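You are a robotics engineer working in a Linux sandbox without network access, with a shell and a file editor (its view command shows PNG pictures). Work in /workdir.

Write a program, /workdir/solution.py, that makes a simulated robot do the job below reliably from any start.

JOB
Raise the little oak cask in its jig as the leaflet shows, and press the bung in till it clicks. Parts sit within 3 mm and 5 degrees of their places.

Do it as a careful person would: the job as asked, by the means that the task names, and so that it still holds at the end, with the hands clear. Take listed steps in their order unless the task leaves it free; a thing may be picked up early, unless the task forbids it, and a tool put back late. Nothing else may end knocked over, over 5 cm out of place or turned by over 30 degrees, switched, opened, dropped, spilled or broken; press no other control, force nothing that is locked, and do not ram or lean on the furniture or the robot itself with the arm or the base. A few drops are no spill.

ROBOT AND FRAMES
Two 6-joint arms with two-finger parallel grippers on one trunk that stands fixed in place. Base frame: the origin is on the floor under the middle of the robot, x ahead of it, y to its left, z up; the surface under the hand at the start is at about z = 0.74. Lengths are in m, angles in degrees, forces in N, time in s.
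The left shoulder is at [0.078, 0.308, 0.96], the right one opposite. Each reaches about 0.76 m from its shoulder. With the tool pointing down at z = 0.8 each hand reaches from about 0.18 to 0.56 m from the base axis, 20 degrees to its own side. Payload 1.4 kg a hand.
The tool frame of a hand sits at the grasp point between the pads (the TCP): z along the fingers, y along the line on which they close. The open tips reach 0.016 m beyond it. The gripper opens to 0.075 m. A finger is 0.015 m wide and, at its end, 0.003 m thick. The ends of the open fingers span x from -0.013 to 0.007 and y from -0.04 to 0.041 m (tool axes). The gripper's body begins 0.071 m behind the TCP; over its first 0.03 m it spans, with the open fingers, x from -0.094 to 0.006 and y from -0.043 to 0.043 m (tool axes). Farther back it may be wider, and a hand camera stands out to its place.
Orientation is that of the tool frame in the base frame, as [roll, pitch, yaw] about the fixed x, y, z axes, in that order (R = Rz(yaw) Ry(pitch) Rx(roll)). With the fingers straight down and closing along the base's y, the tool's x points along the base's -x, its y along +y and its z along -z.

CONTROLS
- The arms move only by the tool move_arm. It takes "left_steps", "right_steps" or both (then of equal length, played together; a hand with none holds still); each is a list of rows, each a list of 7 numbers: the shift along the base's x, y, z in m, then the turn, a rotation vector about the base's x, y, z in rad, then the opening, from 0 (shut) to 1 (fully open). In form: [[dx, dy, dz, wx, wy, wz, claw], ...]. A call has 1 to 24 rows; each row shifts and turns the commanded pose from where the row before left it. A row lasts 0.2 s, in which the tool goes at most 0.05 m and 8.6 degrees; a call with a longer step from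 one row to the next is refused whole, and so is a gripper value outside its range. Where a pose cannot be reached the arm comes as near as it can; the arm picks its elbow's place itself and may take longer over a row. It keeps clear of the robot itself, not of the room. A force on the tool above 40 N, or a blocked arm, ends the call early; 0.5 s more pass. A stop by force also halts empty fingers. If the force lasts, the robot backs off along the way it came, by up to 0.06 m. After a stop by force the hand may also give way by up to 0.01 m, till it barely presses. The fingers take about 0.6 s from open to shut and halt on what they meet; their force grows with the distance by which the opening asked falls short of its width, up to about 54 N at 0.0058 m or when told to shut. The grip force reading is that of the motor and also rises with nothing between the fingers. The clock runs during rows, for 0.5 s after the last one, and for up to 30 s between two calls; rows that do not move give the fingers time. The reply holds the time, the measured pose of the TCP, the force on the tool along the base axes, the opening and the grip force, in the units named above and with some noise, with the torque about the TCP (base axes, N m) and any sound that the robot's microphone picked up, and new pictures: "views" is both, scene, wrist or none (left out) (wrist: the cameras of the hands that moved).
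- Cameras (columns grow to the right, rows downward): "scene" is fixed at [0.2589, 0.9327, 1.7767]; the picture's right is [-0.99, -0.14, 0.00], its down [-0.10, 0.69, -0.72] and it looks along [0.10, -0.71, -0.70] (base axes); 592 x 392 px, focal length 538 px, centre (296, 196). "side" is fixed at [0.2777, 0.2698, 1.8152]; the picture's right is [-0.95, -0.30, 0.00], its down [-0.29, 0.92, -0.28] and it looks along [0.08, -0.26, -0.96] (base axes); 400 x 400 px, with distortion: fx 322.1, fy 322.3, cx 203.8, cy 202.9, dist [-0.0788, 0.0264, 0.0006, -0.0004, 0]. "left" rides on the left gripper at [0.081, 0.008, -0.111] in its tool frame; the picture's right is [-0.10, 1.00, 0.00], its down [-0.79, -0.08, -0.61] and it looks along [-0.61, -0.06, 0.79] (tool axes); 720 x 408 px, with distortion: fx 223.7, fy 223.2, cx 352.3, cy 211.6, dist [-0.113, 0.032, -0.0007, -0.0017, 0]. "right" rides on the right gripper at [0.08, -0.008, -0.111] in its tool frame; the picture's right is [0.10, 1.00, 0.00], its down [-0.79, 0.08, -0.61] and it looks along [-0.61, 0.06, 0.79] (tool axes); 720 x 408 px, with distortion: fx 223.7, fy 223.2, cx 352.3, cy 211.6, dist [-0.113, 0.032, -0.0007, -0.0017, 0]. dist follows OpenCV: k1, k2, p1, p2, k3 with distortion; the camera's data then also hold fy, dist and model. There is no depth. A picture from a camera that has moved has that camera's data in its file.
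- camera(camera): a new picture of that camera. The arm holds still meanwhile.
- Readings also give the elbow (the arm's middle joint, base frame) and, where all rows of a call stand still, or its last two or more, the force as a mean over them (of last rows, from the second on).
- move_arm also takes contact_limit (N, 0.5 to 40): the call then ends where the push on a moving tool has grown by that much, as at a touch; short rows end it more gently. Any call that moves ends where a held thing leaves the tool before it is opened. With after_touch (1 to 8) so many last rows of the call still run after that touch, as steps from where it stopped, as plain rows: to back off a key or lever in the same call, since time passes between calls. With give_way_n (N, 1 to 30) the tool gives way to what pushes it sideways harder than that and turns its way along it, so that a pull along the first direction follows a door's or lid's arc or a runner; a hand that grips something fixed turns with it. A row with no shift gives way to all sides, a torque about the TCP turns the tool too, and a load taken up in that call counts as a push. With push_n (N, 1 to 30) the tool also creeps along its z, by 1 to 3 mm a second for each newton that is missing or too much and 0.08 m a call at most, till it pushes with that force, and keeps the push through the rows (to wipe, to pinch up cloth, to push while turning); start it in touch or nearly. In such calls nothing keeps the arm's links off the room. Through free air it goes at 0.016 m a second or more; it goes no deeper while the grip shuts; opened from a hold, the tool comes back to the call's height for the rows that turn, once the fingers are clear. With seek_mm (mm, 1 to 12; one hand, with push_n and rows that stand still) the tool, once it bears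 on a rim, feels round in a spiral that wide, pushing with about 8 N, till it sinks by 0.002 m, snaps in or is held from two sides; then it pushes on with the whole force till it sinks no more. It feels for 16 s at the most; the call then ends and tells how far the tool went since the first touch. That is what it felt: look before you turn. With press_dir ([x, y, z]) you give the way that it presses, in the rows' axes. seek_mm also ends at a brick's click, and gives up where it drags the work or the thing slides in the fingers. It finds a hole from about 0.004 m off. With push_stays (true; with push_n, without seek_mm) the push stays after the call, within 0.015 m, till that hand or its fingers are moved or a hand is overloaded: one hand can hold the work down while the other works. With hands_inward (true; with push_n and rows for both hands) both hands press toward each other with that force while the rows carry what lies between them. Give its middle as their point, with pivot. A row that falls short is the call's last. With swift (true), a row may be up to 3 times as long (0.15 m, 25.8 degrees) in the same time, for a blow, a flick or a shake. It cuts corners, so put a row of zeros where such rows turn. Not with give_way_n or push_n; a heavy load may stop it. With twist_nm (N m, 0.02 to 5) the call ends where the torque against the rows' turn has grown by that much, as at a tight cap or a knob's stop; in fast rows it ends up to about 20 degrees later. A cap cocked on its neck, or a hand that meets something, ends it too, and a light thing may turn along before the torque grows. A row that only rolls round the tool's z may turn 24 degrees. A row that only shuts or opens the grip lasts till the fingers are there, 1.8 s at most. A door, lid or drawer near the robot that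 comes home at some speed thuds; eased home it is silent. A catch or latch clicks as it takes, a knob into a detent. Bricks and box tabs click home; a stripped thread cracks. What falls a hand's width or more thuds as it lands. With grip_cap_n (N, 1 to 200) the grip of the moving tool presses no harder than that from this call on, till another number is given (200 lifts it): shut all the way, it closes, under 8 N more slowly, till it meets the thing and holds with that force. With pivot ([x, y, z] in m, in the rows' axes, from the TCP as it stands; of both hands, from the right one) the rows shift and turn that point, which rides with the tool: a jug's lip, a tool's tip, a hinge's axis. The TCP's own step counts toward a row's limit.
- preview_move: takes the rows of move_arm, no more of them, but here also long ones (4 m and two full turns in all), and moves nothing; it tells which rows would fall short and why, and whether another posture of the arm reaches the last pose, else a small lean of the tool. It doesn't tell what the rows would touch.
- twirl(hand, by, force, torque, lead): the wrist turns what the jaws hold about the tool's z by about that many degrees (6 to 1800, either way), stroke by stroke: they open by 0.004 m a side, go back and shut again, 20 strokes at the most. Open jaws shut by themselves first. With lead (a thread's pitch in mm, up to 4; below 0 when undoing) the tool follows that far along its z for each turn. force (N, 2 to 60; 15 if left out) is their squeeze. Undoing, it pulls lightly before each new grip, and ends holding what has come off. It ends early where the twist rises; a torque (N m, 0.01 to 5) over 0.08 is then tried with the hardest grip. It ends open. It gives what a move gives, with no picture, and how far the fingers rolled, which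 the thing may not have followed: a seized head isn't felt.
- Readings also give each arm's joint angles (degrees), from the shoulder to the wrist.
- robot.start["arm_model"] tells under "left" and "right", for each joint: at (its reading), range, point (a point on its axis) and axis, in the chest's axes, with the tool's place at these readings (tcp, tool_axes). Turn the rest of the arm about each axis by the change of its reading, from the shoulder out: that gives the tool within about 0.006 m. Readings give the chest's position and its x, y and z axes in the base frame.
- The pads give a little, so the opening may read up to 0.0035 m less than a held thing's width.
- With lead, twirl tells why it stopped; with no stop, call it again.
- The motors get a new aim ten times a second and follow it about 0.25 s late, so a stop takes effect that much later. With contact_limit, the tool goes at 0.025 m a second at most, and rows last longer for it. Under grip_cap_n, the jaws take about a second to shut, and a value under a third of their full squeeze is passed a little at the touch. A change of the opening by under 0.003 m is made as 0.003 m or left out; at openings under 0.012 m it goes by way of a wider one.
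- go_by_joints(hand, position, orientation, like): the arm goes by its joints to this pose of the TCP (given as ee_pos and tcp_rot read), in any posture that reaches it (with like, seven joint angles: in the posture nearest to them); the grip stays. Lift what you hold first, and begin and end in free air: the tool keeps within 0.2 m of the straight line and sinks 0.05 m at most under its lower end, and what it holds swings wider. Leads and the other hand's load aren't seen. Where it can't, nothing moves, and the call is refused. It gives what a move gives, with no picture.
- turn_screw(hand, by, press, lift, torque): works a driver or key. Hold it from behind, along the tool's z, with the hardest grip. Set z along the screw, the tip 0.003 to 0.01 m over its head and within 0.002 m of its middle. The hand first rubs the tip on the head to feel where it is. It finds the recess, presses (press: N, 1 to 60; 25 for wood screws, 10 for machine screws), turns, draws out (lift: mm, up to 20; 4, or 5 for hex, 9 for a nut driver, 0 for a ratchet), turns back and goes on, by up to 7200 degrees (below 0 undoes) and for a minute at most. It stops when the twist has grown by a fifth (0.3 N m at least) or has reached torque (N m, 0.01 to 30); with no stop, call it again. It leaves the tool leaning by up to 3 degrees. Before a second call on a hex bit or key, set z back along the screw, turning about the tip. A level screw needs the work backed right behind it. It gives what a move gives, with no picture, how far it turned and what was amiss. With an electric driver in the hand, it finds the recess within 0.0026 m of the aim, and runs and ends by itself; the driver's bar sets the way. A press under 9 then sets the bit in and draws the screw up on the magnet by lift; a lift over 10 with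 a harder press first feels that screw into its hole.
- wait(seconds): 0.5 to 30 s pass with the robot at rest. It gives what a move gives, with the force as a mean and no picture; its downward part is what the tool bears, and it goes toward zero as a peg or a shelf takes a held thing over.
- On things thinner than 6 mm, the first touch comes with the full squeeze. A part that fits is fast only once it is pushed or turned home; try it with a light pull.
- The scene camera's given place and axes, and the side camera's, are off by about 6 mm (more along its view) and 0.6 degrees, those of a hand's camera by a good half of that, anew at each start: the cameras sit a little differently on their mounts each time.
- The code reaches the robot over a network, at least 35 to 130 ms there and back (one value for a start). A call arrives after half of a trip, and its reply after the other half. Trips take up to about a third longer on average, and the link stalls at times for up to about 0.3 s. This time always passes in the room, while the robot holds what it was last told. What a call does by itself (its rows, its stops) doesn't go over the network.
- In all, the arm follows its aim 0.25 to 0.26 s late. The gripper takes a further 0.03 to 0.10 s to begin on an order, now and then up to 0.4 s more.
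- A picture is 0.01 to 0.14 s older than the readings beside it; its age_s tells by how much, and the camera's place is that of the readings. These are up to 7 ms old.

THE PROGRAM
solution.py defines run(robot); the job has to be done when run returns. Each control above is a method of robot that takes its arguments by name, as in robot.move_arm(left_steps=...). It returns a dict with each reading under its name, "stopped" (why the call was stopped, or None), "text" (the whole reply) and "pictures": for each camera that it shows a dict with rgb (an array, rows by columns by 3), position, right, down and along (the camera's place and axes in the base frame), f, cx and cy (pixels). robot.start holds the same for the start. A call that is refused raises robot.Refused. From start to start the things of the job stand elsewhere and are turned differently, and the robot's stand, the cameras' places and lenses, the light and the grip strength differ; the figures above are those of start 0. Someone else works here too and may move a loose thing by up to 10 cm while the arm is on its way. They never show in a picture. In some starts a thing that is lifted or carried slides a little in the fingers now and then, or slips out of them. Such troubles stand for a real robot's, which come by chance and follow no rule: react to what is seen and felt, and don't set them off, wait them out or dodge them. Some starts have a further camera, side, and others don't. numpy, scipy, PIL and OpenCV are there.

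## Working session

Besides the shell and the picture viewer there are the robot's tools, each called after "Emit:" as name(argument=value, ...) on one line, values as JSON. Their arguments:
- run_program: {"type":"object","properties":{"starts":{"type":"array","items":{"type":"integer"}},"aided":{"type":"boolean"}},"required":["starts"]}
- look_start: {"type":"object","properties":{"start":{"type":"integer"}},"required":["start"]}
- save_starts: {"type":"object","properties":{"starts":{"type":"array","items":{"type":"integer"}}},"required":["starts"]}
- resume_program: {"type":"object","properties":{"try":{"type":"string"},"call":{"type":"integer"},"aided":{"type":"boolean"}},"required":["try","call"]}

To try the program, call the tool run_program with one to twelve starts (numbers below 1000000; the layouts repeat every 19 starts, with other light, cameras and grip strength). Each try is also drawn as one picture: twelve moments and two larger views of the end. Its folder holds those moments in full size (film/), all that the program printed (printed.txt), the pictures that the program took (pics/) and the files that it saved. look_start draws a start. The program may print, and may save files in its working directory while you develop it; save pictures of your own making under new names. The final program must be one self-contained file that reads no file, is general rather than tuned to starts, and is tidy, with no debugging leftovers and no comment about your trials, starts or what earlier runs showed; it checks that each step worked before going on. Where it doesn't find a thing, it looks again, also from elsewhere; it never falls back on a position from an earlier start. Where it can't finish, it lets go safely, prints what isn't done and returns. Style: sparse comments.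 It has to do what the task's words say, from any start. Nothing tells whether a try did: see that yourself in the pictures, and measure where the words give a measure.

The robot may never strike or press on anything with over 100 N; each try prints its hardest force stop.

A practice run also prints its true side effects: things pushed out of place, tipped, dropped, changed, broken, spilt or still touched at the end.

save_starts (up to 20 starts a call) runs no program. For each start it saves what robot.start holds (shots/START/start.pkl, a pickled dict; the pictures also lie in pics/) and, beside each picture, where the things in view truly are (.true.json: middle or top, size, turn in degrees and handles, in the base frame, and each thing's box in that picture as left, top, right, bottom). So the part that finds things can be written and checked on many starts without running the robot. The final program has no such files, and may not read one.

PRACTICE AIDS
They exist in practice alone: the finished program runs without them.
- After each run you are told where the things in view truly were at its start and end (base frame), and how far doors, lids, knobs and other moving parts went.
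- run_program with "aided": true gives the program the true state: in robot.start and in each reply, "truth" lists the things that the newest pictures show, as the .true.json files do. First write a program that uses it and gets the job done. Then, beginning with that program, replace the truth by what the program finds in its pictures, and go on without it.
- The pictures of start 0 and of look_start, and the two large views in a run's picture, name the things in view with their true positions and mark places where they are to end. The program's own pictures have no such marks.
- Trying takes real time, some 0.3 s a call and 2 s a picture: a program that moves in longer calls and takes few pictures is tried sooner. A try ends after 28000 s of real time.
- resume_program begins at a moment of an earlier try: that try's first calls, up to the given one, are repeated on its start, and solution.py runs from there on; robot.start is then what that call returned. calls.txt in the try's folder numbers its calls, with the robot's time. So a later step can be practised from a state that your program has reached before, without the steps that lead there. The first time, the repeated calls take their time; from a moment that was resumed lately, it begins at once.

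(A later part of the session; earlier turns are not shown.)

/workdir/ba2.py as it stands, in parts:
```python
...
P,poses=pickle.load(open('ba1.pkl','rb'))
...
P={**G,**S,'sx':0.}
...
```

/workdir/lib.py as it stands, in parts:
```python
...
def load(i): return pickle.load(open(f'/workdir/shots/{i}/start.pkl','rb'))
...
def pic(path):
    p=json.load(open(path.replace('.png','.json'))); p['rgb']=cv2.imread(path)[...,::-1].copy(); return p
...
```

```bash
cd /workdir && cat vis.py && cat geo.py && cat ba0.py
```

```text
import cv2
import numpy as np
from scipy.spatial.transform import Rotation as Rot

TABLE, GREEN, OAK, CHAR, BLACK, STEEL, RED, FINGER, HIDDEN = range(9)


def pose(p=(0, 0, 0), R=np.eye(3)):
    T = np.eye(4)
    T[:3, :3], T[:3, 3] = R, p
    return T


def turn(axis, deg):
    return Rot.from_euler(axis, deg, degrees=True).as_matrix()


def apply(T, X):
    return np.asarray(X) @ T[:3, :3].T + T[:3, 3]


def twist(v):
    return pose(v[:3], Rot.from_rotvec(v[3:]).as_matrix())


def untwist(T):
    return np.r_[T[:3, 3], Rot.from_matrix(T[:3, :3]).as_rotvec()]


inv = np.linalg.inv


class Mesh:
    """Closed triangle mesh that knows which two faces meet at each edge."""

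    def __init__(self, *pieces):
        starts = np.cumsum([0] + [len(p[0]) for p in pieces])
        self.V = np.vstack([p[0] for p in pieces])
        self.F = np.vstack([p[1] + s for p, s in zip(pieces, starts)])
        self.stuff = np.concatenate([p[2] for p in pieces])
        a, b, c = self.V[self.F.T]
        n = np.cross(b - a, c - a)
        self.N = n / (np.linalg.norm(n, axis=1)[:, None] + 1e-15)
        faces = {}
        for i, f in enumerate(self.F.tolist()):
            for k in range(3):
                faces.setdefault(tuple(sorted((f[k], f[k - 1]))), []).append(i)
        faces = {e: f for e, f in faces.items() if len(f) == 2}
        self.E, self.EF = np.array(list(faces)), np.array(list(faces.values()))
        self.bend = np.einsum('ij,ij->i', *self.N[self.EF.T])


def ears(outline):
    """Triangles that fill a flat, possibly concave outline."""
    P = outline - outline.mean(0)
    normal = np.cross(P, np.roll(P, -1, 0)).sum(0)
    left, out = list(range(len(P))), []

    def area(a, b, c):
        return np.cross(P[b] - P[a], P[c] - P[a]) @ normal

    while len(left) > 3:
        corners = [(left[i - 2], left[i - 1], left[i]) for i in range(len(left))]
        free = [(a, b, c) for a, b, c in corners if area(a, b, c) > 1e-16 and not any(
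            min(area(a, b, k), area(b, c, k), area(c, a, k)) > -1e-16 for k in left if k not in (a, b, c))]
        out.append(min(free or corners, key=lambda t: np.linalg.norm(P[t[0]] - P[t[2]])))
        left.remove(out[-1][1])
    return out + [tuple(left)]


def loft(rings, stuff, ring=False):
    """Skin over a stack of outlines, closed into a ring or by a cap at both ends."""
    rings = np.array(rings, float)
    n, m = rings.shape[:2]
    stuff = np.broadcast_to(stuff, m)
    F, S = [], []
    for i in range(n if ring else n - 1):
        for k in range(m):
            a, b = i * m + k, i * m + (k + 1) % m
            c, d = (i + 1) % n * m + (k + 1) % m, (i + 1) % n * m + k
            F += [(a, b, c), (a, c, d)]
            S += [stuff[k]] * 2
    if not ring:
        for a, b, c in ears(rings[0]):
            F += [(a, c, b), tuple((n - 1) * m + np.array([a, b, c]))]
            S += [stuff[0]] * 2
    V, F = rings.reshape(-1, 3), np.array(F)
    if np.linalg.det(V[F] - V.mean(0)).sum() < 0:
        F = F[:, ::-1]
    return V, F, np.array(S)


def lathe(profile, stuff, n=48):
    a = np.arange(n) * 2 * np.pi / n
    return loft([[(r * np.cos(t), r * np.sin(t), z) for r, z in profile] for t in a], stuff, ring=True)


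def moved(piece, T):
    return apply(T, piece[0]), piece[1], piece[2]


class Lens:
    def __init__(self, pic):
        self.f = np.array([pic['f'], pic.get('fy', pic['f'])])
        self.c = np.array([pic['cx'], pic['cy']])
        self.k = np.array(pic.get('dist', [0] * 5), float)
        self.size = np.array(pic['rgb'].shape[1::-1])

    def pixels(self, X):
        z = np.maximum(X[..., 2], 1e-3)
        x, y = X[..., 0] / z, X[..., 1] / z
        k1, k2, p1, p2, k3 = self.k
        r = x * x + y * y
        g = 1 + r * (k1 + r * (k2 + r * k3))
        return np.stack([x * g + 2 * p1 * x * y + p2 * (r + 2 * x * x),
                         y * g + 2 * p2 * x * y + p1 * (r + 2 * y * y)], -1) * self.f + self.c

    def rays(self, uv):
        K = np.array([[self.f[0], 0, self.c[0]], [0, self.f[1], self.c[1]], [0, 0, 1]])
        n = cv2.undistortPointsIter(np.array(uv, float).reshape(-1, 1, 2), K, self.k, None, None, (1, 25, 0))
        return np.c_[n.reshape(-1, 2), np.ones(len(n))]

    def inside(self, uv, margin):
        return np.all((uv > margin) & (uv < self.size - 1 - margin), -1)


def camera_pose(pic):
    axes = np.array([pic['right'], pic['down'], pic['along']], float).T
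    return pose(pic['position'], Rot.from_matrix(axes).as_matrix())


class Scene:
    """Bodies (mesh, pose in the camera's frame) as one camera sees them."""

    def __init__(self, lens, bodies):
        self.lens, self.bodies, self.front = lens, bodies, []
        tris, stuff, owner = [], [], []
        for i, (mesh, T) in enumerate(bodies):
            eye = inv(T)[:3, 3]
            front = np.einsum('ij,ij->i', mesh.N, eye - mesh.V[mesh.F[:, 0]]) > 0
            self.front.append(front)
            P = apply(T, mesh.V)[mesh.F]
            keep = front & (P[..., 2].min(1) > 0.008)
            tris.append(P[keep])
            stuff.append(mesh.stuff[keep])
            owner.append(np.full(keep.sum(), i))
        P = np.vstack(tris)
        ok = np.abs(np.linalg.det(P)) > 1e-15
        P, self.stuff, self.owner = P[ok], np.concatenate(stuff)[ok], np.concatenate(owner)[ok]
        flat = (P[..., :2] / P[..., 2:]).astype('f4')
        self.low, self.high = flat.min(1), flat.max(1)
        self.solve = inv(P.transpose(0, 2, 1))

    def cast(self, rays):
        """Depth, material and body that each ray (z = 1) meets first."""
        depth, stuff, owner = np.full(len(rays), np.inf), np.full(len(rays), TABLE), np.full(len(rays), -1)
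        order = np.argsort(rays[:, 0])
        for part in np.array_split(order, len(order) // 300 + 1):
            if not len(part):
                continue
            x, y = rays[part, :2].astype('f4').T[:, :, None]
            near = np.flatnonzero((self.high[:, 0] >= x.min()) & (self.low[:, 0] <= x.max()))
            lo, hi = self.low[near], self.high[near]
            i, j = np.nonzero((x >= lo[:, 0]) & (x <= hi[:, 0]) & (y >= lo[:, 1]) & (y <= hi[:, 1]))
            i, j = part[i], near[j]
            w = np.einsum('nij,nj->ni', self.solve[j], rays[i])
            hit = w.min(1) >= 0
            i, j, z = i[hit], j[hit], 1 / w[hit].sum(1)
            far_first = np.argsort(-z)
            i, j = i[far_first], j[far_first]
            depth[i], stuff[i], owner[i] = z[far_first], self.stuff[j], self.owner[j]
        return depth, stuff, owner

    def outline(self, index, spacing=3.0, creases=False, side=2.0):
        """Points on the visible edges of one body, with what lies on either side of each."""
        mesh, T = self.bodies[index]
        front = self.front[index][mesh.EF]
        rim = front[:, 0] != front[:, 1]
        seam = front.all(1) & (mesh.stuff[mesh.EF[:, 0]] != mesh.stuff[mesh.EF[:, 1]])
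        edges = np.flatnonzero(rim | seam | (creases & front.all(1) & (mesh.bend < 0.85)))
        ends = apply(T, mesh.V[mesh.E[edges]])
        uv = self.lens.pixels(ends)
        ok = (ends[..., 2].min(1) > 0.015) & self.lens.inside(uv, -60).all(1)
        edges, uv = edges[ok], uv[ok]
        length = np.r_[0, np.cumsum(np.linalg.norm(uv[:, 1] - uv[:, 0], axis=1))]
        at = np.arange(spacing / 2, length[-1], spacing)
        k = np.searchsorted(length, at) - 1
        edge, t = edges[k], ((at - length[k]) / (length[k + 1] - length[k]))[:, None]
        a, b = mesh.V[mesh.E[edge].T]
        X = a + (b - a) * t
        C = apply(T, X)
        uv = self.lens.pixels(C)
        d = self.lens.pixels(apply(T, X + (b - a) * 0.01)) - uv
        normal = d[:, ::-1] * [1, -1] / (np.linalg.norm(d, axis=1)[:, None] + 1e-12)
        ok = self.lens.inside(uv, 4)
        ok[ok] = self.cast(C[ok] / C[ok, 2:])[0] > C[ok, 2] - 4e-4
        out = dict(X=X, uv=uv, normal=normal, edge=edge, t=t, rim=rim[edge], depth=C[:, 2])
        out = {k: v[ok] for k, v in out.items()}
        n = len(out['X'])
        beside = out['uv'][:, None] + out['normal'][:, None] * np.array([-side, side])[:, None]
        _, stuff, owner = self.cast(self.lens.rays(beside)) if n else (0, np.zeros(0, int), np.zeros(0, int))
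        out['stuff'], out['owner'] = stuff.reshape(n, 2), owner.reshape(n, 2)
        return select(out, (out['stuff'] != HIDDEN).all(1))


def select(points, keep):
    return {k: v[keep] for k, v in points.items()}


def sample(image, uv):
    uv = uv.astype('f4')
    return cv2.remap(image, uv[..., 0], uv[..., 1], cv2.INTER_LINEAR, borderMode=cv2.BORDER_REPLICATE)


def across(image, points, offsets):
    """Picture values along each point's normal, averaged a little along the edge."""
    n = points['normal'][:, None]
    uv = points['uv'][:, None] + n * offsets[:, None]
    along = n[..., ::-1] * [1, -1]
    return sum(sample(image, uv + along * s) for s in (-1, 0, 1)) / 3


def peak(score, offsets, reach):
    """Place and height of the best local maximum of each row, preferring near ones."""
    mid = score[:, 1:-1]
    top = (mid >= score[:, :-2]) & (mid > score[:, 2:])
    k = np.argmax(np.where(top, mid, 0) * np.exp(-0.5 * (offsets[1:-1] / reach) ** 2), 1)
    rows = np.arange(len(k))
    a, b, c = score[rows, k], score[rows, k + 1], score[rows, k + 2]
    fine = np.clip(0.5 * (a - c) / np.minimum(a - 2 * b + c, -1e-9), -1, 1)
    return offsets[k + 1] + fine * (offsets[1] - offsets[0]), np.where(top[rows, k], b, 0)
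from vis import *
G0=dict(jx=.540,jR=.080,jh=.015,rr=.0145,rd=.003,po=.072,pw=.012,pf=.0547,pfz=.004,pcz=.011,pm=.0575,plz=.036,pu=.060,puz=.040,pt=.063,ptz=.046,
  rx=.508,rw=.0165,ri=.0105,rh=.045,rb=.004,ly0=.064,ly1=.344,ry0=-.164,ry1=-.388)
G=dict(jx=.5392,jR=.078,jh=.015,rr=.0166,rd=.003,po=.0734,pw=.012,pf=.0555,pfz=.006,pcz=.012,pm=.0582,plz=.0335,pu=.0602,puz=.038,pt=.0643,ptz=.046,
  rx=.508,rw=.0188,ri=.009,rh=.0488,rb=.008,ly0=.061,ly1=.347,ry0=-.161,ry1=-.391)
def hoop(r,t,h,stuff): return [lathe([(r-t,0),(r,0),(r,h),(r-t,h)],stuff)]
def box(x0,x1,y0,y1,z0,z1,stuff,n=1):
    return loft([[(x0,y,z0),(x1,y,z0),(x1,y,z1),(x0,y,z1)] for y in np.linspace(y0,y1,n+1)],stuff)
def fixtures(g):
    h=.74+g['jh'];J=pose((g['jx'],-.05,h))
    P=[moved(lathe([(1e-4,-g['rd']),(g['rr'],-g['rd']),(g['rr'],0),(g['jR'],0),(g['jR'],-g['jh']),(1e-4,-g['jh'])],GREEN,96),J)]
    prof=[(g['po'],0),(g['po'],g['ptz']),(g['pt'],g['ptz']),(g['pu'],g['puz']),(g['pu'],g['plz']),(g['pm'],g['plz']),(g['pm'],g['pcz']),(g['pf'],g['pfz']),(g['pf'],0)]
    for a in range(45,360,90): P.append(moved(loft([[(r,y*g['pw']/2,z) for r,z in prof] for y in (-1,1)],GREEN),J@pose(R=turn('z',a))))
    for y0,y1 in [(g['ly0'],g['ly1']),(g['ry1'],g['ry0'])]:
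        x=g['rx'];w=g['rw'];i=g['ri'];b=.74+g['rb'];t=.74+g['rh']
        prof=[(-w,.74),(w,.74),(w,t),(i,t),(i,b),(-i,b),(-i,t),(-w,t)]
        P.append(loft([[(x+a,y,z) for a,z in prof] for y in np.linspace(y0,y1,15)],GREEN))
    return P
S=dict(si=.043,sa=19.5,r0=.051,z1=.018,r1=.053,r2=.056,z2=.05,r3=.059,r4=.060,z3=.095,r5=.059,r6=.056,z4=.122,r7=.054,r8=.051,z5=.135,r9=.049)
def stave(s):
    o=[(s['r0'],0),(s['r0'],s['z1']),(s['r1'],s['z1']),(s['r2'],s['z2']),(s['r3'],s['z2']),(s['r4'],.07),(s['r5'],s['z3']),(s['r6'],s['z3']),(s['r7'],s['z4']),(s['r8'],s['z4']),(s['r8'],s['z5']),(s['r9'],.14)]
    prof=o+[(s['si'],.14),(s['si'],.07),(s['si'],0)];m=len(prof)
    cap=[(m-1,k,k+1) for k in range(5)]+[(m-1,5,m-2),(m-2,5,m-3)]+[(m-3,k,k+1) for k in range(5,11)]
    return [loft([[(r*np.cos(a),r*np.sin(a),z) for r,z in prof] for a in np.radians(s['sa'])*np.linspace(-1,1,7)],[OAK]*(m-3)+[CHAR,CHAR,OAK])]
RACK=[.092,.148,.204,.26,.316,-.192,-.248,-.304,-.36]
def handmask(w):
    P=[box(-.1,.012,-.05,.05,-.16,-.066,HIDDEN)]
    for s in (-1,1):
        P.append(loft([[(x,s*(w/2+y),z) for x,y in [(x0,-.002),(x1,-.002),(x1,t),(x0,t)]] for z,x0,x1,t in [(.018,-.016,.009,.006),(-.07,-.07,.012,.03)]],HIDDEN))
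    return Mesh(*P)
MOUNT={'left':pose([.081,.008,-.111],Rot.from_matrix(np.array([[-.10,1,0],[-.79,-.08,-.61],[-.61,-.06,.79]]).T).as_matrix()),
 'right':pose([.08,-.008,-.111],Rot.from_matrix(np.array([[.10,1,0],[-.79,.08,-.61],[-.61,.06,.79]]).T).as_matrix())}
def draw(rgb,pts,sc=2,rot=True):
    im=cv2.resize(rgb[...,::-1],None,fx=sc,fy=sc,interpolation=cv2.INTER_CUBIC)
    for uv,c in pts:
        for p in uv: cv2.circle(im,tuple(np.round(((p+.5)*sc-.5)*8).astype(int)),5,c,-1,16,3)
    return im[::-1,::-1].copy() if rot else im
from geo import *
from lib import pic
import glob,pickle,time
from scipy.optimize import least_squares
np.set_printoptions(precision=2,suppress=True,linewidth=200)
fx=Mesh(*fixtures(G));st=Mesh(*stave(S));hm=handmask(.075)
staves=[pose((.508+.0503,y,.748),turn('z',180)) for y in RACK]
def green(rgb):
    c=np.log(cv2.GaussianBlur(rgb.astype('f4'),(0,0),.7)+8);return c[...,1]-c[...,0]
def locate(p,h,fx=fx):
    L=Lens(p);T=camera_pose(p);g=green(p['rgb']);gm=np.clip((g-.0)/.3,0,1)
    for it,reach in enumerate([None,20,12,8,5,3]):
        sc=Scene(L,[(fx,inv(T)),(hm,inv(MOUNT[h]))]+[(st,inv(T)@s) for s in staves])
        o=sc.outline(0);o=select(o,(o['stuff']==GREEN).sum(1)==1);sg=np.where(o['stuff'][:,1]==GREEN,1,-1)
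        if reach is None:
            n=o['normal']*sg[:,None]*4;best=-1e9
            for dx in range(-40,41,3):
                for dy in range(-40,41,3):
                    v=(sample(gm,(o['uv']+n+[dx,dy])[None])-sample(gm,(o['uv']-n+[dx,dy])[None])).sum()
                    if v>best: best,d=v,np.array([dx,dy])
            tgt=o['uv']+d;w=np.ones(len(tgt));reach=10
        else:
            off=np.arange(-reach-2,reach+2.1,.5);v=across(gm,o,off);s=(v[:,4:]-v[:,:-4])*sg[:,None]
            d,hh=peak(s,off[2:-2],reach);tgt=o['uv']+o['normal']*d[:,None];w=(hh>.15)*1.
        f=lambda x:np.r_[w*((L.pixels(apply(inv(T@twist(x)),o['X']))-tgt)*o['normal']).sum(1),x[:3]/.002]
        r=least_squares(f,np.zeros(6),loss='cauchy',f_scale=reach/4);T=T@twist(r.x)
    return T,np.median(np.abs(r.fun)),w.mean(),sc
if __name__=='__main__':
    fs=[f'runs/004_start7/pics/{n}_right.png' for n in '013 015 016 017 018 020 021 022 025 026 028 030'.split()]
    for r in ['005_start5','005_start7']: fs+=sorted(glob.glob(f'runs/{r}/pics/*right.png')+glob.glob(f'runs/{r}/pics/*left.png'))
    out={};ims=[]
    for f in fs:
        h='left' if 'left' in f else 'right';p=pic(f);t=time.time();T,m,w,sc=locate(p,h);out[f]=T
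        T0=camera_pose(p);print(f[5:],(T[:3,3]-T0[:3,3])*1000,np.degrees(untwist(T@inv(T0))[3:]),round(m,2),round(w,2),round(time.time()-t,2))
        if any(k in f for k in ['7/pics/016','5/pics/073','5/pics/150','7/pics/025']): ims.append(draw(p['rgb'],[(sc.outline(0,creases=True)['uv'],(0,0,255))]+[(sc.outline(i)['uv'],(255,0,0)) for i in range(2,11)],1.3))
    pickle.dump(out,open('poses.pkl','wb'));cv2.imwrite('v/a.png',np.vstack([np.hstack(ims[:2]),np.hstack(ims[2:4])]))
```

```bash
cd /workdir && cat ba.py ba2.py solution.py mont.py zoom.py plot.py rect.py; ls runs runs/* | head -80; python3 -c "
import pickle;P,poses=pickle.load(open('ba2.pkl','rb'));print({k:round(v,4) for k,v in P.items()})"
```

```text
from geo import *
from lib import pic
import pickle,time,json,sys
np.set_printoptions(precision=2,suppress=True,linewidth=200)
def edges(img,o,reach):
    off=np.arange(-reach-1.5,reach+1.6,.5);v=across(img,o,off);s=np.linalg.norm(v[:,3:]-v[:,:-3],axis=2)
    return peak(s,(off[3:]+off[:-3])/2,reach*.7)
def ba(P,free,poses,build,reaches,prior=.003,creases=True,fixpose=False,verbose=True,masks=None):
    """build(P,f)-> list of (name, piecesfn result, T_world); pieces cached by name"""
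    pics={f:pic(f) for f in poses};imgs={f:cv2.GaussianBlur(p['rgb'].astype('f4'),(0,0),.6) for f,p in pics.items()}
    P0=dict(P);unit=np.array([50. if abs(P[k])>2 or k.endswith('_deg') else 1. for k in free]);eps=1e-5*unit*np.where(unit>1,20,1)
    for reach in reaches:
        variants=[build(P)]+[build({**P,k:P[k]+e}) for k,e in zip(free,eps)]
        meshes={n:Mesh(*pc) for n,pc in variants[0][0].items()}
        Vs=[{n:np.vstack([p[0] for p in pc]) for n,pc in v[0].items()} for v in variants]
        data={}
        for f,T in poses.items():
            L=Lens(pics[f]);bod=[v[1](f) for v in variants];C=inv(T)
            sc=Scene(L,[(meshes[n],C@B) for n,B in bod[0]]+(masks(f) if masks else []));rows=[]
            for i,(n,B) in enumerate(bod[0]):
                o=sc.outline(i,creases=creases,spacing=2.5)
                if not len(o['X']): continue
                d,hh=edges(imgs[f],o,reach);w=np.clip((hh-2)/12,0,1)*np.where(o['rim'],1,.7)
                e=meshes[n].E[o['edge']];W=apply(B,o['X']);Xc=apply(C,W)
                res=lambda X:((L.pixels(X)-o['uv'])*o['normal']).sum(1)
                Gd=np.stack([res(Xc+1e-6*a)/1e-6 for a in np.eye(3)],1)
                Jp=np.c_[-Gd,-np.cross(Xc,Gd)]
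                Jg=np.stack([((apply(C@b[i][1],V[n][e[:,0]]*(1-o['t'])+V[n][e[:,1]]*o['t'])-Xc)*Gd).sum(1)/ep for V,b,ep in zip(Vs[1:],bod[1:],eps)],1)
                rows.append((Jp,Jg,d,w))
            data[f]=[np.concatenate(x) for x in zip(*rows)]
        dg=np.zeros(len(free));dp={f:np.zeros(6) for f in poses};sig=prior*unit*np.where(unit>1,20,1)
        for it in range(6):
            H=np.diag(1/sig**2);b=np.array([P0[k]-P[k] for k in free])/sig**2;keep={};rs=[]
            for f,(Jp,Jg,d,w) in data.items():
                r=d-Jp@dp[f]-Jg@dg;W=w/(1+(r/(reach*.2 if it else reach))**2)/4;rs.append(r[w>.5])
                A=inv(Jp.T@(Jp*W[:,None])+np.eye(6)*(1e16 if fixpose else 1e3));B=Jp.T@(Jg*W[:,None]);a=Jp.T@(W*d)
                H+=Jg.T@(Jg*W[:,None])-B.T@A@B;b+=Jg.T@(W*d)-B.T@A@a;keep[f]=A,B,a
            dg=np.linalg.solve(H,b);dp={f:A@(a-B@dg) for f,(A,B,a) in keep.items()}
        for k,x in zip(free,dg): P[k]+=x
        for f in poses: poses[f]=poses[f]@twist(dp[f])
        if verbose: print(reach,'med',np.median(np.abs(np.concatenate(rs))).round(3),end='; ')
    sd=np.sqrt(np.diag(inv(H)));print()
    print(' '.join(f'{k}={P[k]*(1000 if u==1 else 1):.2f}({s*(1000 if u==1 else 1):.2f})' for k,s,u in zip(free,sd,unit)))
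    return P
def show(P,poses,build,fs,sc=1.3,crop=None,masks=None,cols=2,out='v/a.png'):
    ms,bf=build(P);ms={n:Mesh(*p) for n,p in ms.items()};ims=[]
    for k,f in enumerate(fs):
        p=pic(f);b=bf(f);s=Scene(Lens(p),[(ms[n],inv(poses[f])@B) for n,B in b]+(masks(f) if masks else []))
        im=draw((255*(p['rgb']/255)**.7).astype('u1'),[(s.outline(i,creases=True)['uv'],(0,0,255) if i==0 else (255,0,0)) for i in range(len(b))],sc)
        if crop: c=(np.array(crop[k])*sc).astype(int);im=im[c[1]:c[3],c[0]:c[2]]
        ims.append(im)
    h=max(i.shape[0] for i in ims);w=max(i.shape[1] for i in ims)
    ims=[cv2.copyMakeBorder(i,0,h-i.shape[0],0,w-i.shape[1],0) for i in ims]
    while len(ims)%cols: ims.append(ims[0]*0)
    cv2.imwrite(out,np.vstack([np.hstack(ims[k:k+cols]) for k in range(0,len(ims),cols)]))
from ba1 import *
import ba1,functools,vis
_e=vis.ears;_c={}
def ears(o):
    k=len(o)
    if k==4: return [(0,1,2),(0,2,3)]
    if k not in _c: _c[k]=_e(o)
    return _c[k]
vis.ears=ears
P,poses=pickle.load(open('ba1.pkl','rb'))
o=np.array([.508,-.05,.74])
for f in poses: poses[f][:3,3]=o+(poses[f][:3,3]-o)*.978
P={**G,**S,'sx':0.}
HO={7:[('sh',.416,.178),('lh',.373,-.261),('lh',.395,.323),('sh',.385,-.417)],5:[('sh',.415,.14),('lh',.408,-.242),('lh',.381,.295),('sh',.376,-.389)]}
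P.update(st=.0025,lt=.0025)
def build(P):
    c=(P['si']*np.cos(np.radians(P['sa']))+P['r4'])/2
    b=[('fx',pose())]+[('st',pose((.508+c+P['sx'],y,.748),turn('z',180))) for y in RACK]
    return {'fx':fixtures(P),'st':stave(P),'sh':hoop(.054,P['st'],.016,BLACK),'lh':hoop(.059,P['lt'],.014,STEEL)},lambda f:b+[(n,pose((x,y,.74))) for n,x,y in HO[7 if 'start7' in f else 5]]
ba(P,[k for k in P if k not in('st','lt','rb')],poses,build,[4,4,3,3,3,2,2],masks=masks,prior=.002)
pickle.dump((P,poses),open('ba2.pkl','wb'))
show(P,poses,build,[f for f in poses if any(k in f for k in ['7/pics/030','5/pics/071','5/pics/150','7/pics/022'])],masks=masks)
import numpy as np, cv2, pickle, time
from scipy.spatial.transform import Rotation as Rot
R0=np.diag([-1.,1,-1])
def Rz(d): return Rot.from_euler('z',d,degrees=True).as_matrix()
def Ry(d): return Rot.from_euler('y',d,degrees=True).as_matrix()
def Rx(d): return Rot.from_euler('x',d,degrees=True).as_matrix()
np.set_printoptions(precision=4,suppress=True,linewidth=200)
class Kin:
    def __init__(s,m,chest=np.array([0,0,0.96])):
        s.i=[0,1,3,4,5,6]
        s.at=np.array(m['at'])[s.i]; s.p=np.array(m['point'])[s.i]+chest; s.a=np.array(m['axis'])[s.i]
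        s.a/=np.linalg.norm(s.a,axis=1)[:,None]
        s.rng=np.array(m['range'])[s.i]; s.tcp=np.array(m['tcp'])+chest; s.R=Rot.from_matrix(np.array(m['tool_axes']).T).as_matrix()
    def fk(s,q,full=False):
        R=np.eye(3);t=np.zeros(3);P=[];A=[]
        for k in range(6):
            P.append(R@s.p[k]+t);A.append(R@s.a[k])
            r=Rot.from_rotvec(s.a[k]*np.radians(q[k]-s.at[k])).as_matrix()
            t=t+R@(s.p[k]-r@s.p[k]);R=R@r
        if full: return R@s.tcp+t,R@s.R,np.array(P),np.array(A)
        return R@s.tcp+t,R@s.R
    def ik(s,p,R,q=None):
        q=np.array(s.at if q is None else q,float)
        for it in range(100):
            x,Q,P,A=s.fk(q,True)
            e=np.r_[p-x,0.3*Rot.from_matrix(R@Q.T).as_rotvec()]
            if np.linalg.norm(e)<1e-5: break
            J=np.vstack([np.cross(A,x-P).T,0.3*A.T])
            dq=np.degrees(J.T@np.linalg.solve(J@J.T+1e-4*np.eye(6),e))
            q=np.clip(q+dq*min(1,20/np.abs(dq).max()),s.rng[:,0],s.rng[:,1])
        return q,np.linalg.norm(e)
class H:
    def __init__(s,robot,h):
        s.r=robot;s.h=h;s.last=robot.start
        s.p,s.R=s.pose();s.g=1.0;s.k=Kin(robot.start['arm_model'][h])
    def pose(s):
        return np.array(s.last[s.h+'_ee_pos']),Rot.from_euler('xyz',s.last[s.h+'_tcp_rot'],degrees=True).as_matrix()
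    def go(s,p=None,R=None,g=None,step=0.03,rstep=6,hold=0,**kw):
        p=s.p if p is None else np.array(p,float);R=s.R if R is None else R
        if g is not None: s.g=g
        q,e=s.k.ik(p,R,np.array(s.last[s.h+'_joint angles'])[s.k.i])
        if e>1e-3: print('UNREACH',p,q,e);return None
        d=p-s.p;w=Rot.from_matrix(R@s.R.T).as_rotvec()
        n=int(max(1,np.ceil(np.linalg.norm(d)/step),np.ceil(np.degrees(np.linalg.norm(w))/rstep)))
        rows=[[*(d/n),*(w/n),s.g]]*n+[[0]*6+[s.g]]*hold
        while rows:
            k={s.h+'_steps':[[float(x) for x in r] for r in rows[:24]]};rows=rows[24:]
            k.update(kw)
            if rows: k.pop('views',None)
            s.last=s.r.move_arm(**k)
            if s.last['stopped']: print('STOP',s.last['stopped']);break
        s.p=p;s.R=R
        a,B=s.pose()
        print(s.h,'t',s.last['time_s'],'cmd',p,'err',(a-p)*1000,np.degrees(Rot.from_matrix(B@R.T).as_rotvec()).round(2),'F',s.last[s.h+'_ft_force'],'w',s.last[s.h+'_width'],s.last[s.h+'_joint angles'])
        return s.last
LOG=[]
def logged(robot):
    for name in ['move_arm','wait','camera']:
        def wrap(f,name=name):
            def g(**k):
                r=f(**k);LOG.append((name,k,r));return r
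            return g
        setattr(robot,name,wrap(getattr(robot,name)))
def dump(robot,extra=None):
    pickle.dump((robot.start,LOG,extra),open('log.pkl','wb'))
BAND=np.array([.35,1.5,1.1,1.0,.7,.6]);PH=np.array([1,1,-1,1,1,1.])
def play(r,Q):
    rows=[]
    for q in Q:
        p,R=r.k.fk(q);rows.append([*map(float,p-r.p),*map(float,Rot.from_matrix(R@r.R.T).as_rotvec()),1.0]);r.p,r.R=p,R
    r.last=r.r.move_arm(**{r.h+'_steps':rows})
    return np.array(r.last[r.h+'_joint angles'])[r.k.i]
def run(robot):
    logged(robot);T=[];rng=np.random.default_rng(0)
    try:
        h='right';r=H(robot,h)
        r.go(r.p+[0,0,0.03])
        r.go([0.53,-0.05,0.93],Rz(25)@Ry(-28)@R0,hold=3)
        q0,e=r.k.ik(r.p,r.R,np.array(r.last[h+'_joint angles'])[r.k.i]);qc=q0.copy();q=q0.copy()
        for mode in ['ff','ffslow','d1.3','d1.8','d2.4','s1.3','s1.8','ffd']:
            for i in range(14):
                p,R=r.k.fk(q0);t,e=r.k.ik(p+rng.uniform(-.008,.008,3),Rot.from_rotvec(rng.uniform(-.02,.02,3)).as_matrix()@R,q0)
                s=np.sign(t-q)
                if mode=='ff': Q=[(qc+q+s*BAND)/2]+[q+s*BAND+(t-q)*a for a in (0,.33,.67,1,1,1,1,1)]
                elif mode=='ffslow': Q=[(qc+q+s*BAND)/2]+[q+s*BAND+(t-q)*a for a in list(np.linspace(0,1,12))+[1,1,1,1]]
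                elif mode=='ffd': Q=[(qc+q)/2]+[q+(t-q)*min(1,k/8)+PH*BAND*(-1)**k*1.5*min(1,(18-k)/8) for k in range(19)]+[t,t]
                elif mode[0]=='d': Q=[(qc+t)/2,t]+[t+PH*BAND*(-1)**k*float(mode[1:])*(1-k/18) for k in range(14)]+[t,t,t]
                else: Q=[(qc+t)/2,t]+[t+PH*BAND*(-1)**(k//2)*float(mode[1:])*(1-k//2/11) for k in range(18)]+[t,t,t]
                q1=play(r,Q);qc=Q[-1];T.append((mode,q,t,q1,r.last));q=q1
    finally: dump(robot,T)
import sys,cv2,numpy as np
# mont.py out cols scale [crop x0,y0,x1,y1] files...
out,cols,sc=sys.argv[1],int(sys.argv[2]),float(sys.argv[3]);fs=sys.argv[4:];crop=None
rot=False
if fs[0]=='rot': rot=True;fs=fs[1:]
if ',' in fs[0]: crop=list(map(int,fs[0].split(',')));fs=fs[1:]
ims=[]
for f in fs:
    im=cv2.imread(f)
    if crop: im=im[crop[1]:crop[3],crop[0]:crop[2]]
    if rot: im=im[::-1,::-1]
    im=cv2.resize(im,None,fx=sc,fy=sc,interpolation=cv2.INTER_CUBIC if sc>1 else cv2.INTER_AREA)
    cv2.putText(im,f.split('/')[-1][:-4],(3,14),0,0.5,(0,255,255),1)
    ims.append(im)
h=max(i.shape[0] for i in ims);w=max(i.shape[1] for i in ims)
ims=[cv2.copyMakeBorder(i,0,h-i.shape[0],0,w-i.shape[1],0) for i in ims]
while len(ims)%cols: ims.append(ims[0]*0)
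cv2.imwrite(out,np.vstack([np.hstack(ims[k:k+cols]) for k in range(0,len(ims),cols)]))
import sys,cv2,numpy as np
# zoom.py out cols scale  file:x0,y0,x1,y1 ...   (coordinates in the 180-degree rotated picture; ticks give those coords)
out,cols,sc=sys.argv[1],int(sys.argv[2]),float(sys.argv[3]);ims=[]
for a in sys.argv[4:]:
    f,c=a.split(':');x0,y0,x1,y1=map(int,c.split(','))
    im=cv2.imread(f)
    if 'left' in f.split('/')[-1] or 'right' in f.split('/')[-1]: im=im[::-1,::-1]
    im=im[y0:y1,x0:x1].astype('f4');im=(255*(im/np.percentile(im,99.5)).clip(0,1)**0.7).astype('u1')
    im=cv2.resize(im,None,fx=sc,fy=sc,interpolation=cv2.INTER_CUBIC)
    for x in range((x0+19)//20*20,x1,20): X=int((x-x0+.5)*sc);cv2.line(im,(X,0),(X,6),(255,255,0));cv2.putText(im,str(x),(X-12,18),0,.4,(255,255,0))
    for y in range((y0+19)//20*20,y1,20): Y=int((y-y0+.5)*sc);cv2.line(im,(0,Y),(6,Y),(255,255,0));cv2.putText(im,str(y),(8,Y+4),0,.4,(255,255,0))
    ims.append(im)
h=max(i.shape[0] for i in ims);w=max(i.shape[1] for i in ims)
ims=[cv2.copyMakeBorder(i,0,h-i.shape[0],0,w-i.shape[1],0) for i in ims]
while len(ims)%cols: ims.append(ims[0]*0)
cv2.imwrite(out,np.vstack([np.hstack(ims[k:k+cols]) for k in range(0,len(ims),cols)]))
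import numpy as np,cv2
COL=[(200,0,0),(0,0,220),(0,150,0),(0,140,200),(160,0,160),(90,90,90)]
def panel(series,title='',w=600,h=260,ylim=None,line=True):
    im=np.full((h,w,3),255,np.uint8)
    xs=np.concatenate([np.asarray(s[0],float) for s in series]);ys=np.concatenate([np.asarray(s[1],float) for s in series])
    x0,x1=xs.min(),xs.max()+1e-9;y0,y1=ylim or (ys.min(),ys.max()+1e-9)
    f=lambda x,y:(int(45+(x-x0)/(x1-x0)*(w-55)),int(h-20-(np.clip(y,y0,y1)-y0)/(y1-y0)*(h-35)))
    for y in np.linspace(y0,y1,5): cv2.line(im,f(x0,y),f(x1,y),(225,225,225));cv2.putText(im,f'{y:.3g}',(0,f(x0,y)[1]+4),0,.38,(0,0,0))
    for x in np.linspace(x0,x1,6): cv2.line(im,f(x,y0),f(x,y1),(225,225,225));cv2.putText(im,f'{x:.3g}',(f(x,y0)[0]-14,h-5),0,.38,(0,0,0))
    for k,s in enumerate(series):
        P=[f(x,y) for x,y in zip(s[0],s[1])]
        if line:
            for a,b in zip(P,P[1:]): cv2.line(im,a,b,COL[k%6],1,16)
        for a in P: cv2.circle(im,a,2,COL[k%6],-1)
    cv2.putText(im,title,(50,12),0,.45,(0,0,0));return im
def grid(ims,cols,out='v/a.png'):
    while len(ims)%cols: ims.append(ims[0]*0)
    cv2.imwrite(out,np.vstack([np.hstack(ims[k:k+cols]) for k in range(0,len(ims),cols)]))
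from lib import *
import glob,sys
a=np.array([0.653,-0.213,0.745]);b=np.array([0.59,-0.625,0.745])
u=(b-a)/np.linalg.norm(b-a);back=np.array([-u[1],u[0],0]);up=back*0.45+np.array([0,0,.893])
ims=[]
for n,(w,h) in [('008',(.055,.135)),('010',(.055,.135)),('006',(.26,.135)),('005',(.362,.135)),('010',(.055,.045)),('011',(.157,.045)),('012',(.26,.045)),('012',(.362,.045))]:
    p=pic(f'runs/004_start7/pics/{n}_right.png');g=np.mgrid[-.05:.05:470j,-.055:.055:470j]
    X=a+u*(w+g[1][...,None])+up*(h-g[0][...,None])
    uv=proj(p,X).reshape(470,470,2).astype('f4')
    ims.append(cv2.remap(p['rgb'],uv[...,0],uv[...,1],cv2.INTER_CUBIC)[...,::-1])
cv2.imwrite('v/a.png',np.vstack([np.hstack(ims[:4]),np.hstack(ims[4:8])]))
runs:
002_start16
003_start16
004_start7
005_start5
005_start7
006_start5
006_start7

runs/002_start16:
pics

runs/003_start16:
calls.txt
film
film.png
pics
printed.txt
solution.py

runs/004_start7:
calls.txt
film
film.png
pics
printed.txt
solution.py

runs/005_start5:
calls.txt
film
film.png
log.pkl
pics
printed.txt
solution.py

runs/005_start7:
calls.txt
film
film.png
log.pkl
pics
printed.txt
solution.py

runs/006_start5:
calls.txt
film
film.png
log.pkl
pics
printed.txt
solution.py

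runs/006_start7:
calls.txt
film
film.png
log.pkl
pics
printed.txt
solution.py
{'jx': np.float64(0.5407), 'jR': np.float64(0.078), 'jh': np.float64(0.0155), 'rr': np.float64(0.0166), 'rd': np.float64(0.0018), 'po': np.float64(0.0731), 'pw': np.float64(0.012), 'pf': np.float64(0.0555), 'pfz': np.float64(0.0063), 'pcz': np.float64(0.0124), 'pm': np.float64(0.058), 'plz': np.float64(0.0357), 'pu': np.float64(0.0582), 'puz': np.float64(0.0357), 'pt': np.float64(0.064), 'ptz': np.float64(0.0462), 'rx': np.float64(0.5096), 'rw': np.float64(0.0188), 'ri': np.float64(0.0089), 'rh': np.float64(0.0492), 'rb': 0.008, 'ly0': np.float64(0.0604), 'ly1': np.float64(0.3469), 'ry0': np.float64(-0.1604), 'ry1': np.float64(-0.3918), 'si': np.float64(0.0427), 'sa': np.float64(20.051), 'r0': np.float64(0.0508), 'z1': np.float64(0.016), 'r1': np.float64(0.0551), 'r2': np.float64(0.0562), 'z2': np.float64(0.0499), 'r3': np.float64(0.0582), 'r4': np.float64(0.0595), 'z3': np.float64(0.0914), 'r5': np.float64(0.0581), 'r6': np.float64(0.0569), 'z4': np.float64(0.124), 'r7': np.float64(0.0535), 'r8': np.float64(0.0508), 'z5': np.float64(0.1399), 'r9': np.float64(0.0488), 'sx': np.float64(-0.0004), 'st': 0.0025, 'lt': 0.0025}
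```

View /workdir/start0/pics/000_scene.png

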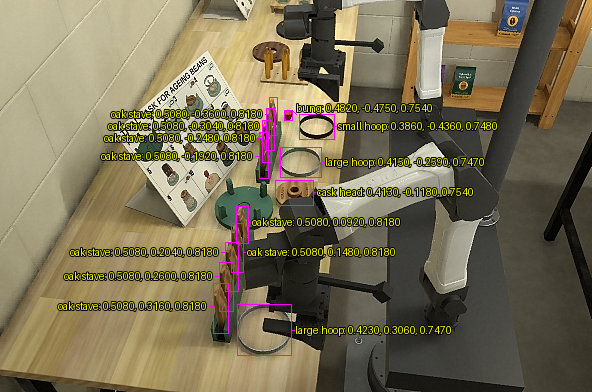

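```bash
cd /workdir && python3 rect.py && cat runs/006_start7/printed.txt | tail -30; cat shots/0/pics/000_scene.true.json | head -c 3000
```

```text
right t 1.1 cmd [ 0.3136 -0.2403  1.0099] err [ 2.7  0.4 -3.7] [ 0.2 -0.9  0. ] F [-1.9, -0.6, -1.6] w 0.075 [11.2, 6.5, 0.0, 91.5, 80.7, 89.7, 10.9]
right t 4.3 cmd [ 0.53 -0.05  0.93] err [-7.4 -5.3  6. ] [ 0.39  1.06 -0.38] F [-4.8, -3.0, -1.4] w 0.075 [27.9, 43.2, 0.0, 56.6, 53.0, 90.8, 3.3]
{"time_s": 0.0, "things": [{"name": "small hoop", "centre": [0.384, 0.156, 0.748], "size": [0.108, 0.108, 0.016], "yaw": -76.0, "tilt": 0, "foot_top_z": [0.74, 0.756]}, {"name": "large hoop", "centre": [0.415, -0.259, 0.747], "size": [0.118, 0.118, 0.014], "yaw": -96.0, "tilt": 0, "foot_top_z": [0.74, 0.754], "box": [280, 147, 321, 177]}, {"name": "large hoop", "centre": [0.423, 0.306, 0.747], "size": [0.118, 0.118, 0.014], "yaw": -89.0, "tilt": 0, "foot_top_z": [0.74, 0.754], "box": [237, 304, 291, 355]}, {"name": "small hoop", "centre": [0.386, -0.436, 0.748], "size": [0.108, 0.108, 0.016], "yaw": -91.0, "tilt": 0, "foot_top_z": [0.74, 0.756], "box": [299, 114, 334, 139]}, {"name": "cask bottom", "centre": [0.376, 0.026, 0.757], "size": [0.084, 0.084, 0.034], "yaw": -98.0, "tilt": 0, "foot_top_z": [0.74, 0.774]}, {"name": "oak stave", "centre": [0.508, 0.092, 0.818], "size": [0.041, 0.019, 0.14], "yaw": -90.0, "tilt": 0, "foot_top_z": [0.748, 0.888], "box": [236, 206, 248, 243]}, {"name": "oak stave", "centre": [0.508, 0.148, 0.818], "size": [0.041, 0.019, 0.14], "yaw": -90.0, "tilt": 0, "foot_top_z": [0.748, 0.888], "box": [231, 223, 243, 272]}, {"name": "oak stave", "centre": [0.508, 0.204, 0.818], "size": [0.041, 0.019, 0.14], "yaw": -90.0, "tilt": 0, "foot_top_z": [0.748, 0.888], "box": [225, 242, 238, 291]}, {"name": "oak stave",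 "centre": [0.508, 0.26, 0.818], "size": [0.041, 0.019, 0.14], "yaw": -90.0, "tilt": 0, "foot_top_z": [0.748, 0.888], "box": [219, 262, 233, 311]}, {"name": "oak stave", "centre": [0.508, 0.316, 0.818], "size": [0.041, 0.019, 0.14], "yaw": -90.0, "tilt": 0, "foot_top_z": [0.748, 0.888], "box": [213, 283, 228, 333]}, {"name": "oak stave", "centre": [0.508, -0.192, 0.818], "size": [0.041, 0.019, 0.14], "yaw": -90.0, "tilt": 0, "foot_top_z": [0.748, 0.888], "box": [259, 132, 268, 178]}, {"name": "oak stave", "centre": [0.508, -0.248, 0.818], "size": [0.041, 0.019, 0.14], "yaw": -90.0, "tilt": 0, "foot_top_z": [0.748, 0.888], "box": [262, 120, 271, 162]}, {"name": "oak stave", "centre": [0.508, -0.304, 0.818], "size": [0.041, 0.019, 0.14], "yaw": -90.0, "tilt": 0, "foot_top_z": [0.748, 0.888], "box": [266, 108, 274, 150]}, {"name": "oak stave", "centre": [0.508, -0.36, 0.818], "size": [0.041, 0.019, 0.14], "yaw": -90.0, "tilt": 0, "foot_top_z": [0.748, 0.888], "box": [269, 97, 277, 135]}, {"name": "cask head", "centre": [0.413, -0.118, 0.754], "size": [0.105, 0.105, 0.029], "yaw": -84.0, "tilt": 0, "foot_top_z": [0.74, 0.769], "box": [275, 180, 313, 205]}, {"name": "bung", "centre": [0.482, -0.475, 0.754], "size": [0.028, 0.028, 0.028], "yaw": -58.0, "tilt": 0, "foot_top_z": [0.74, 0.768], "box": [284, 110, 292, 120]}]}
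```

View /workdir/v/a.png

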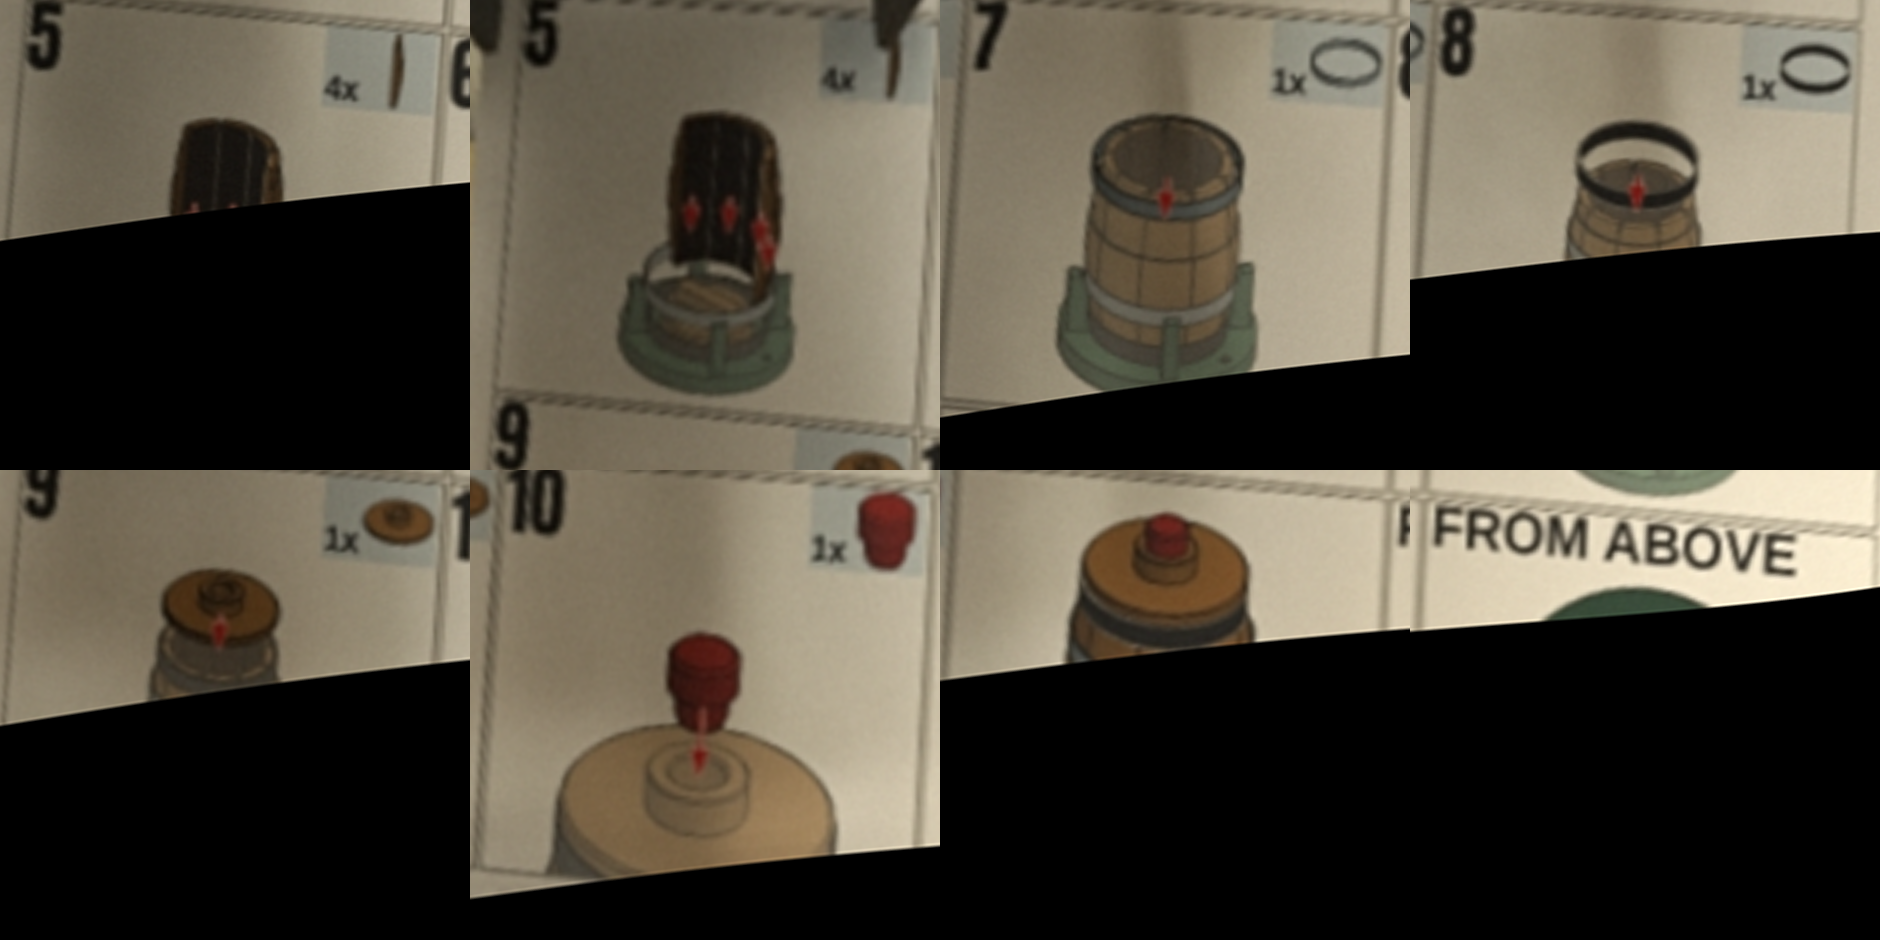

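```bash
cd /workdir && python3 mont.py v/a.png 3 0.85 rot runs/004_start7/pics/00[2-9]_right.png runs/004_start7/pics/01[0-2]_right.png; python3 - <<'E'
from lib import *
import glob
for f in sorted(glob.glob('runs/004_start7/pics/0[01]*_right.png'))[:13]:
    p=pic(f);print(f[-13:],p['position'],p['along'])
E
```

```text
000_right.png [0.2328, -0.2492, 1.091] [0.613, 0.0678, -0.7872]
002_right.png [0.5903, -0.3668, 1.0213] [0.9748, -0.1082, 0.1951]
003_right.png [0.5754, -0.4688, 1.025] [0.9716, -0.1172, 0.2057]
005_right.png [0.5296, -0.5652, 0.9748] [0.9891, -0.121, 0.084]
006_right.png [0.5423, -0.47, 0.9525] [0.9972, -0.0675, 0.031]
007_right.png [0.559, -0.3673, 0.9509] [0.9975, -0.0654, 0.0268]
008_right.png [0.5794, -0.2664, 0.9764] [0.9912, -0.0663, 0.1146]
010_right.png [0.556, -0.2616, 0.9538] [0.9803, -0.0883, -0.1764]
011_right.png [0.5342, -0.3582, 0.9344] [0.9599, -0.1134, -0.2565]
012_right.png [0.5257, -0.4622, 0.9615] [0.9793, -0.1187, -0.1643]
013_right.png [0.4131, -0.1293, 1.0405] [0.8207, 0.3818, -0.4251]
015_right.png [0.4643, -0.0999, 0.9329] [0.7904, 0.4084, -0.4565]
016_right.png [0.4498, -0.1083, 0.8665] [0.8122, 0.4209, -0.404]
```

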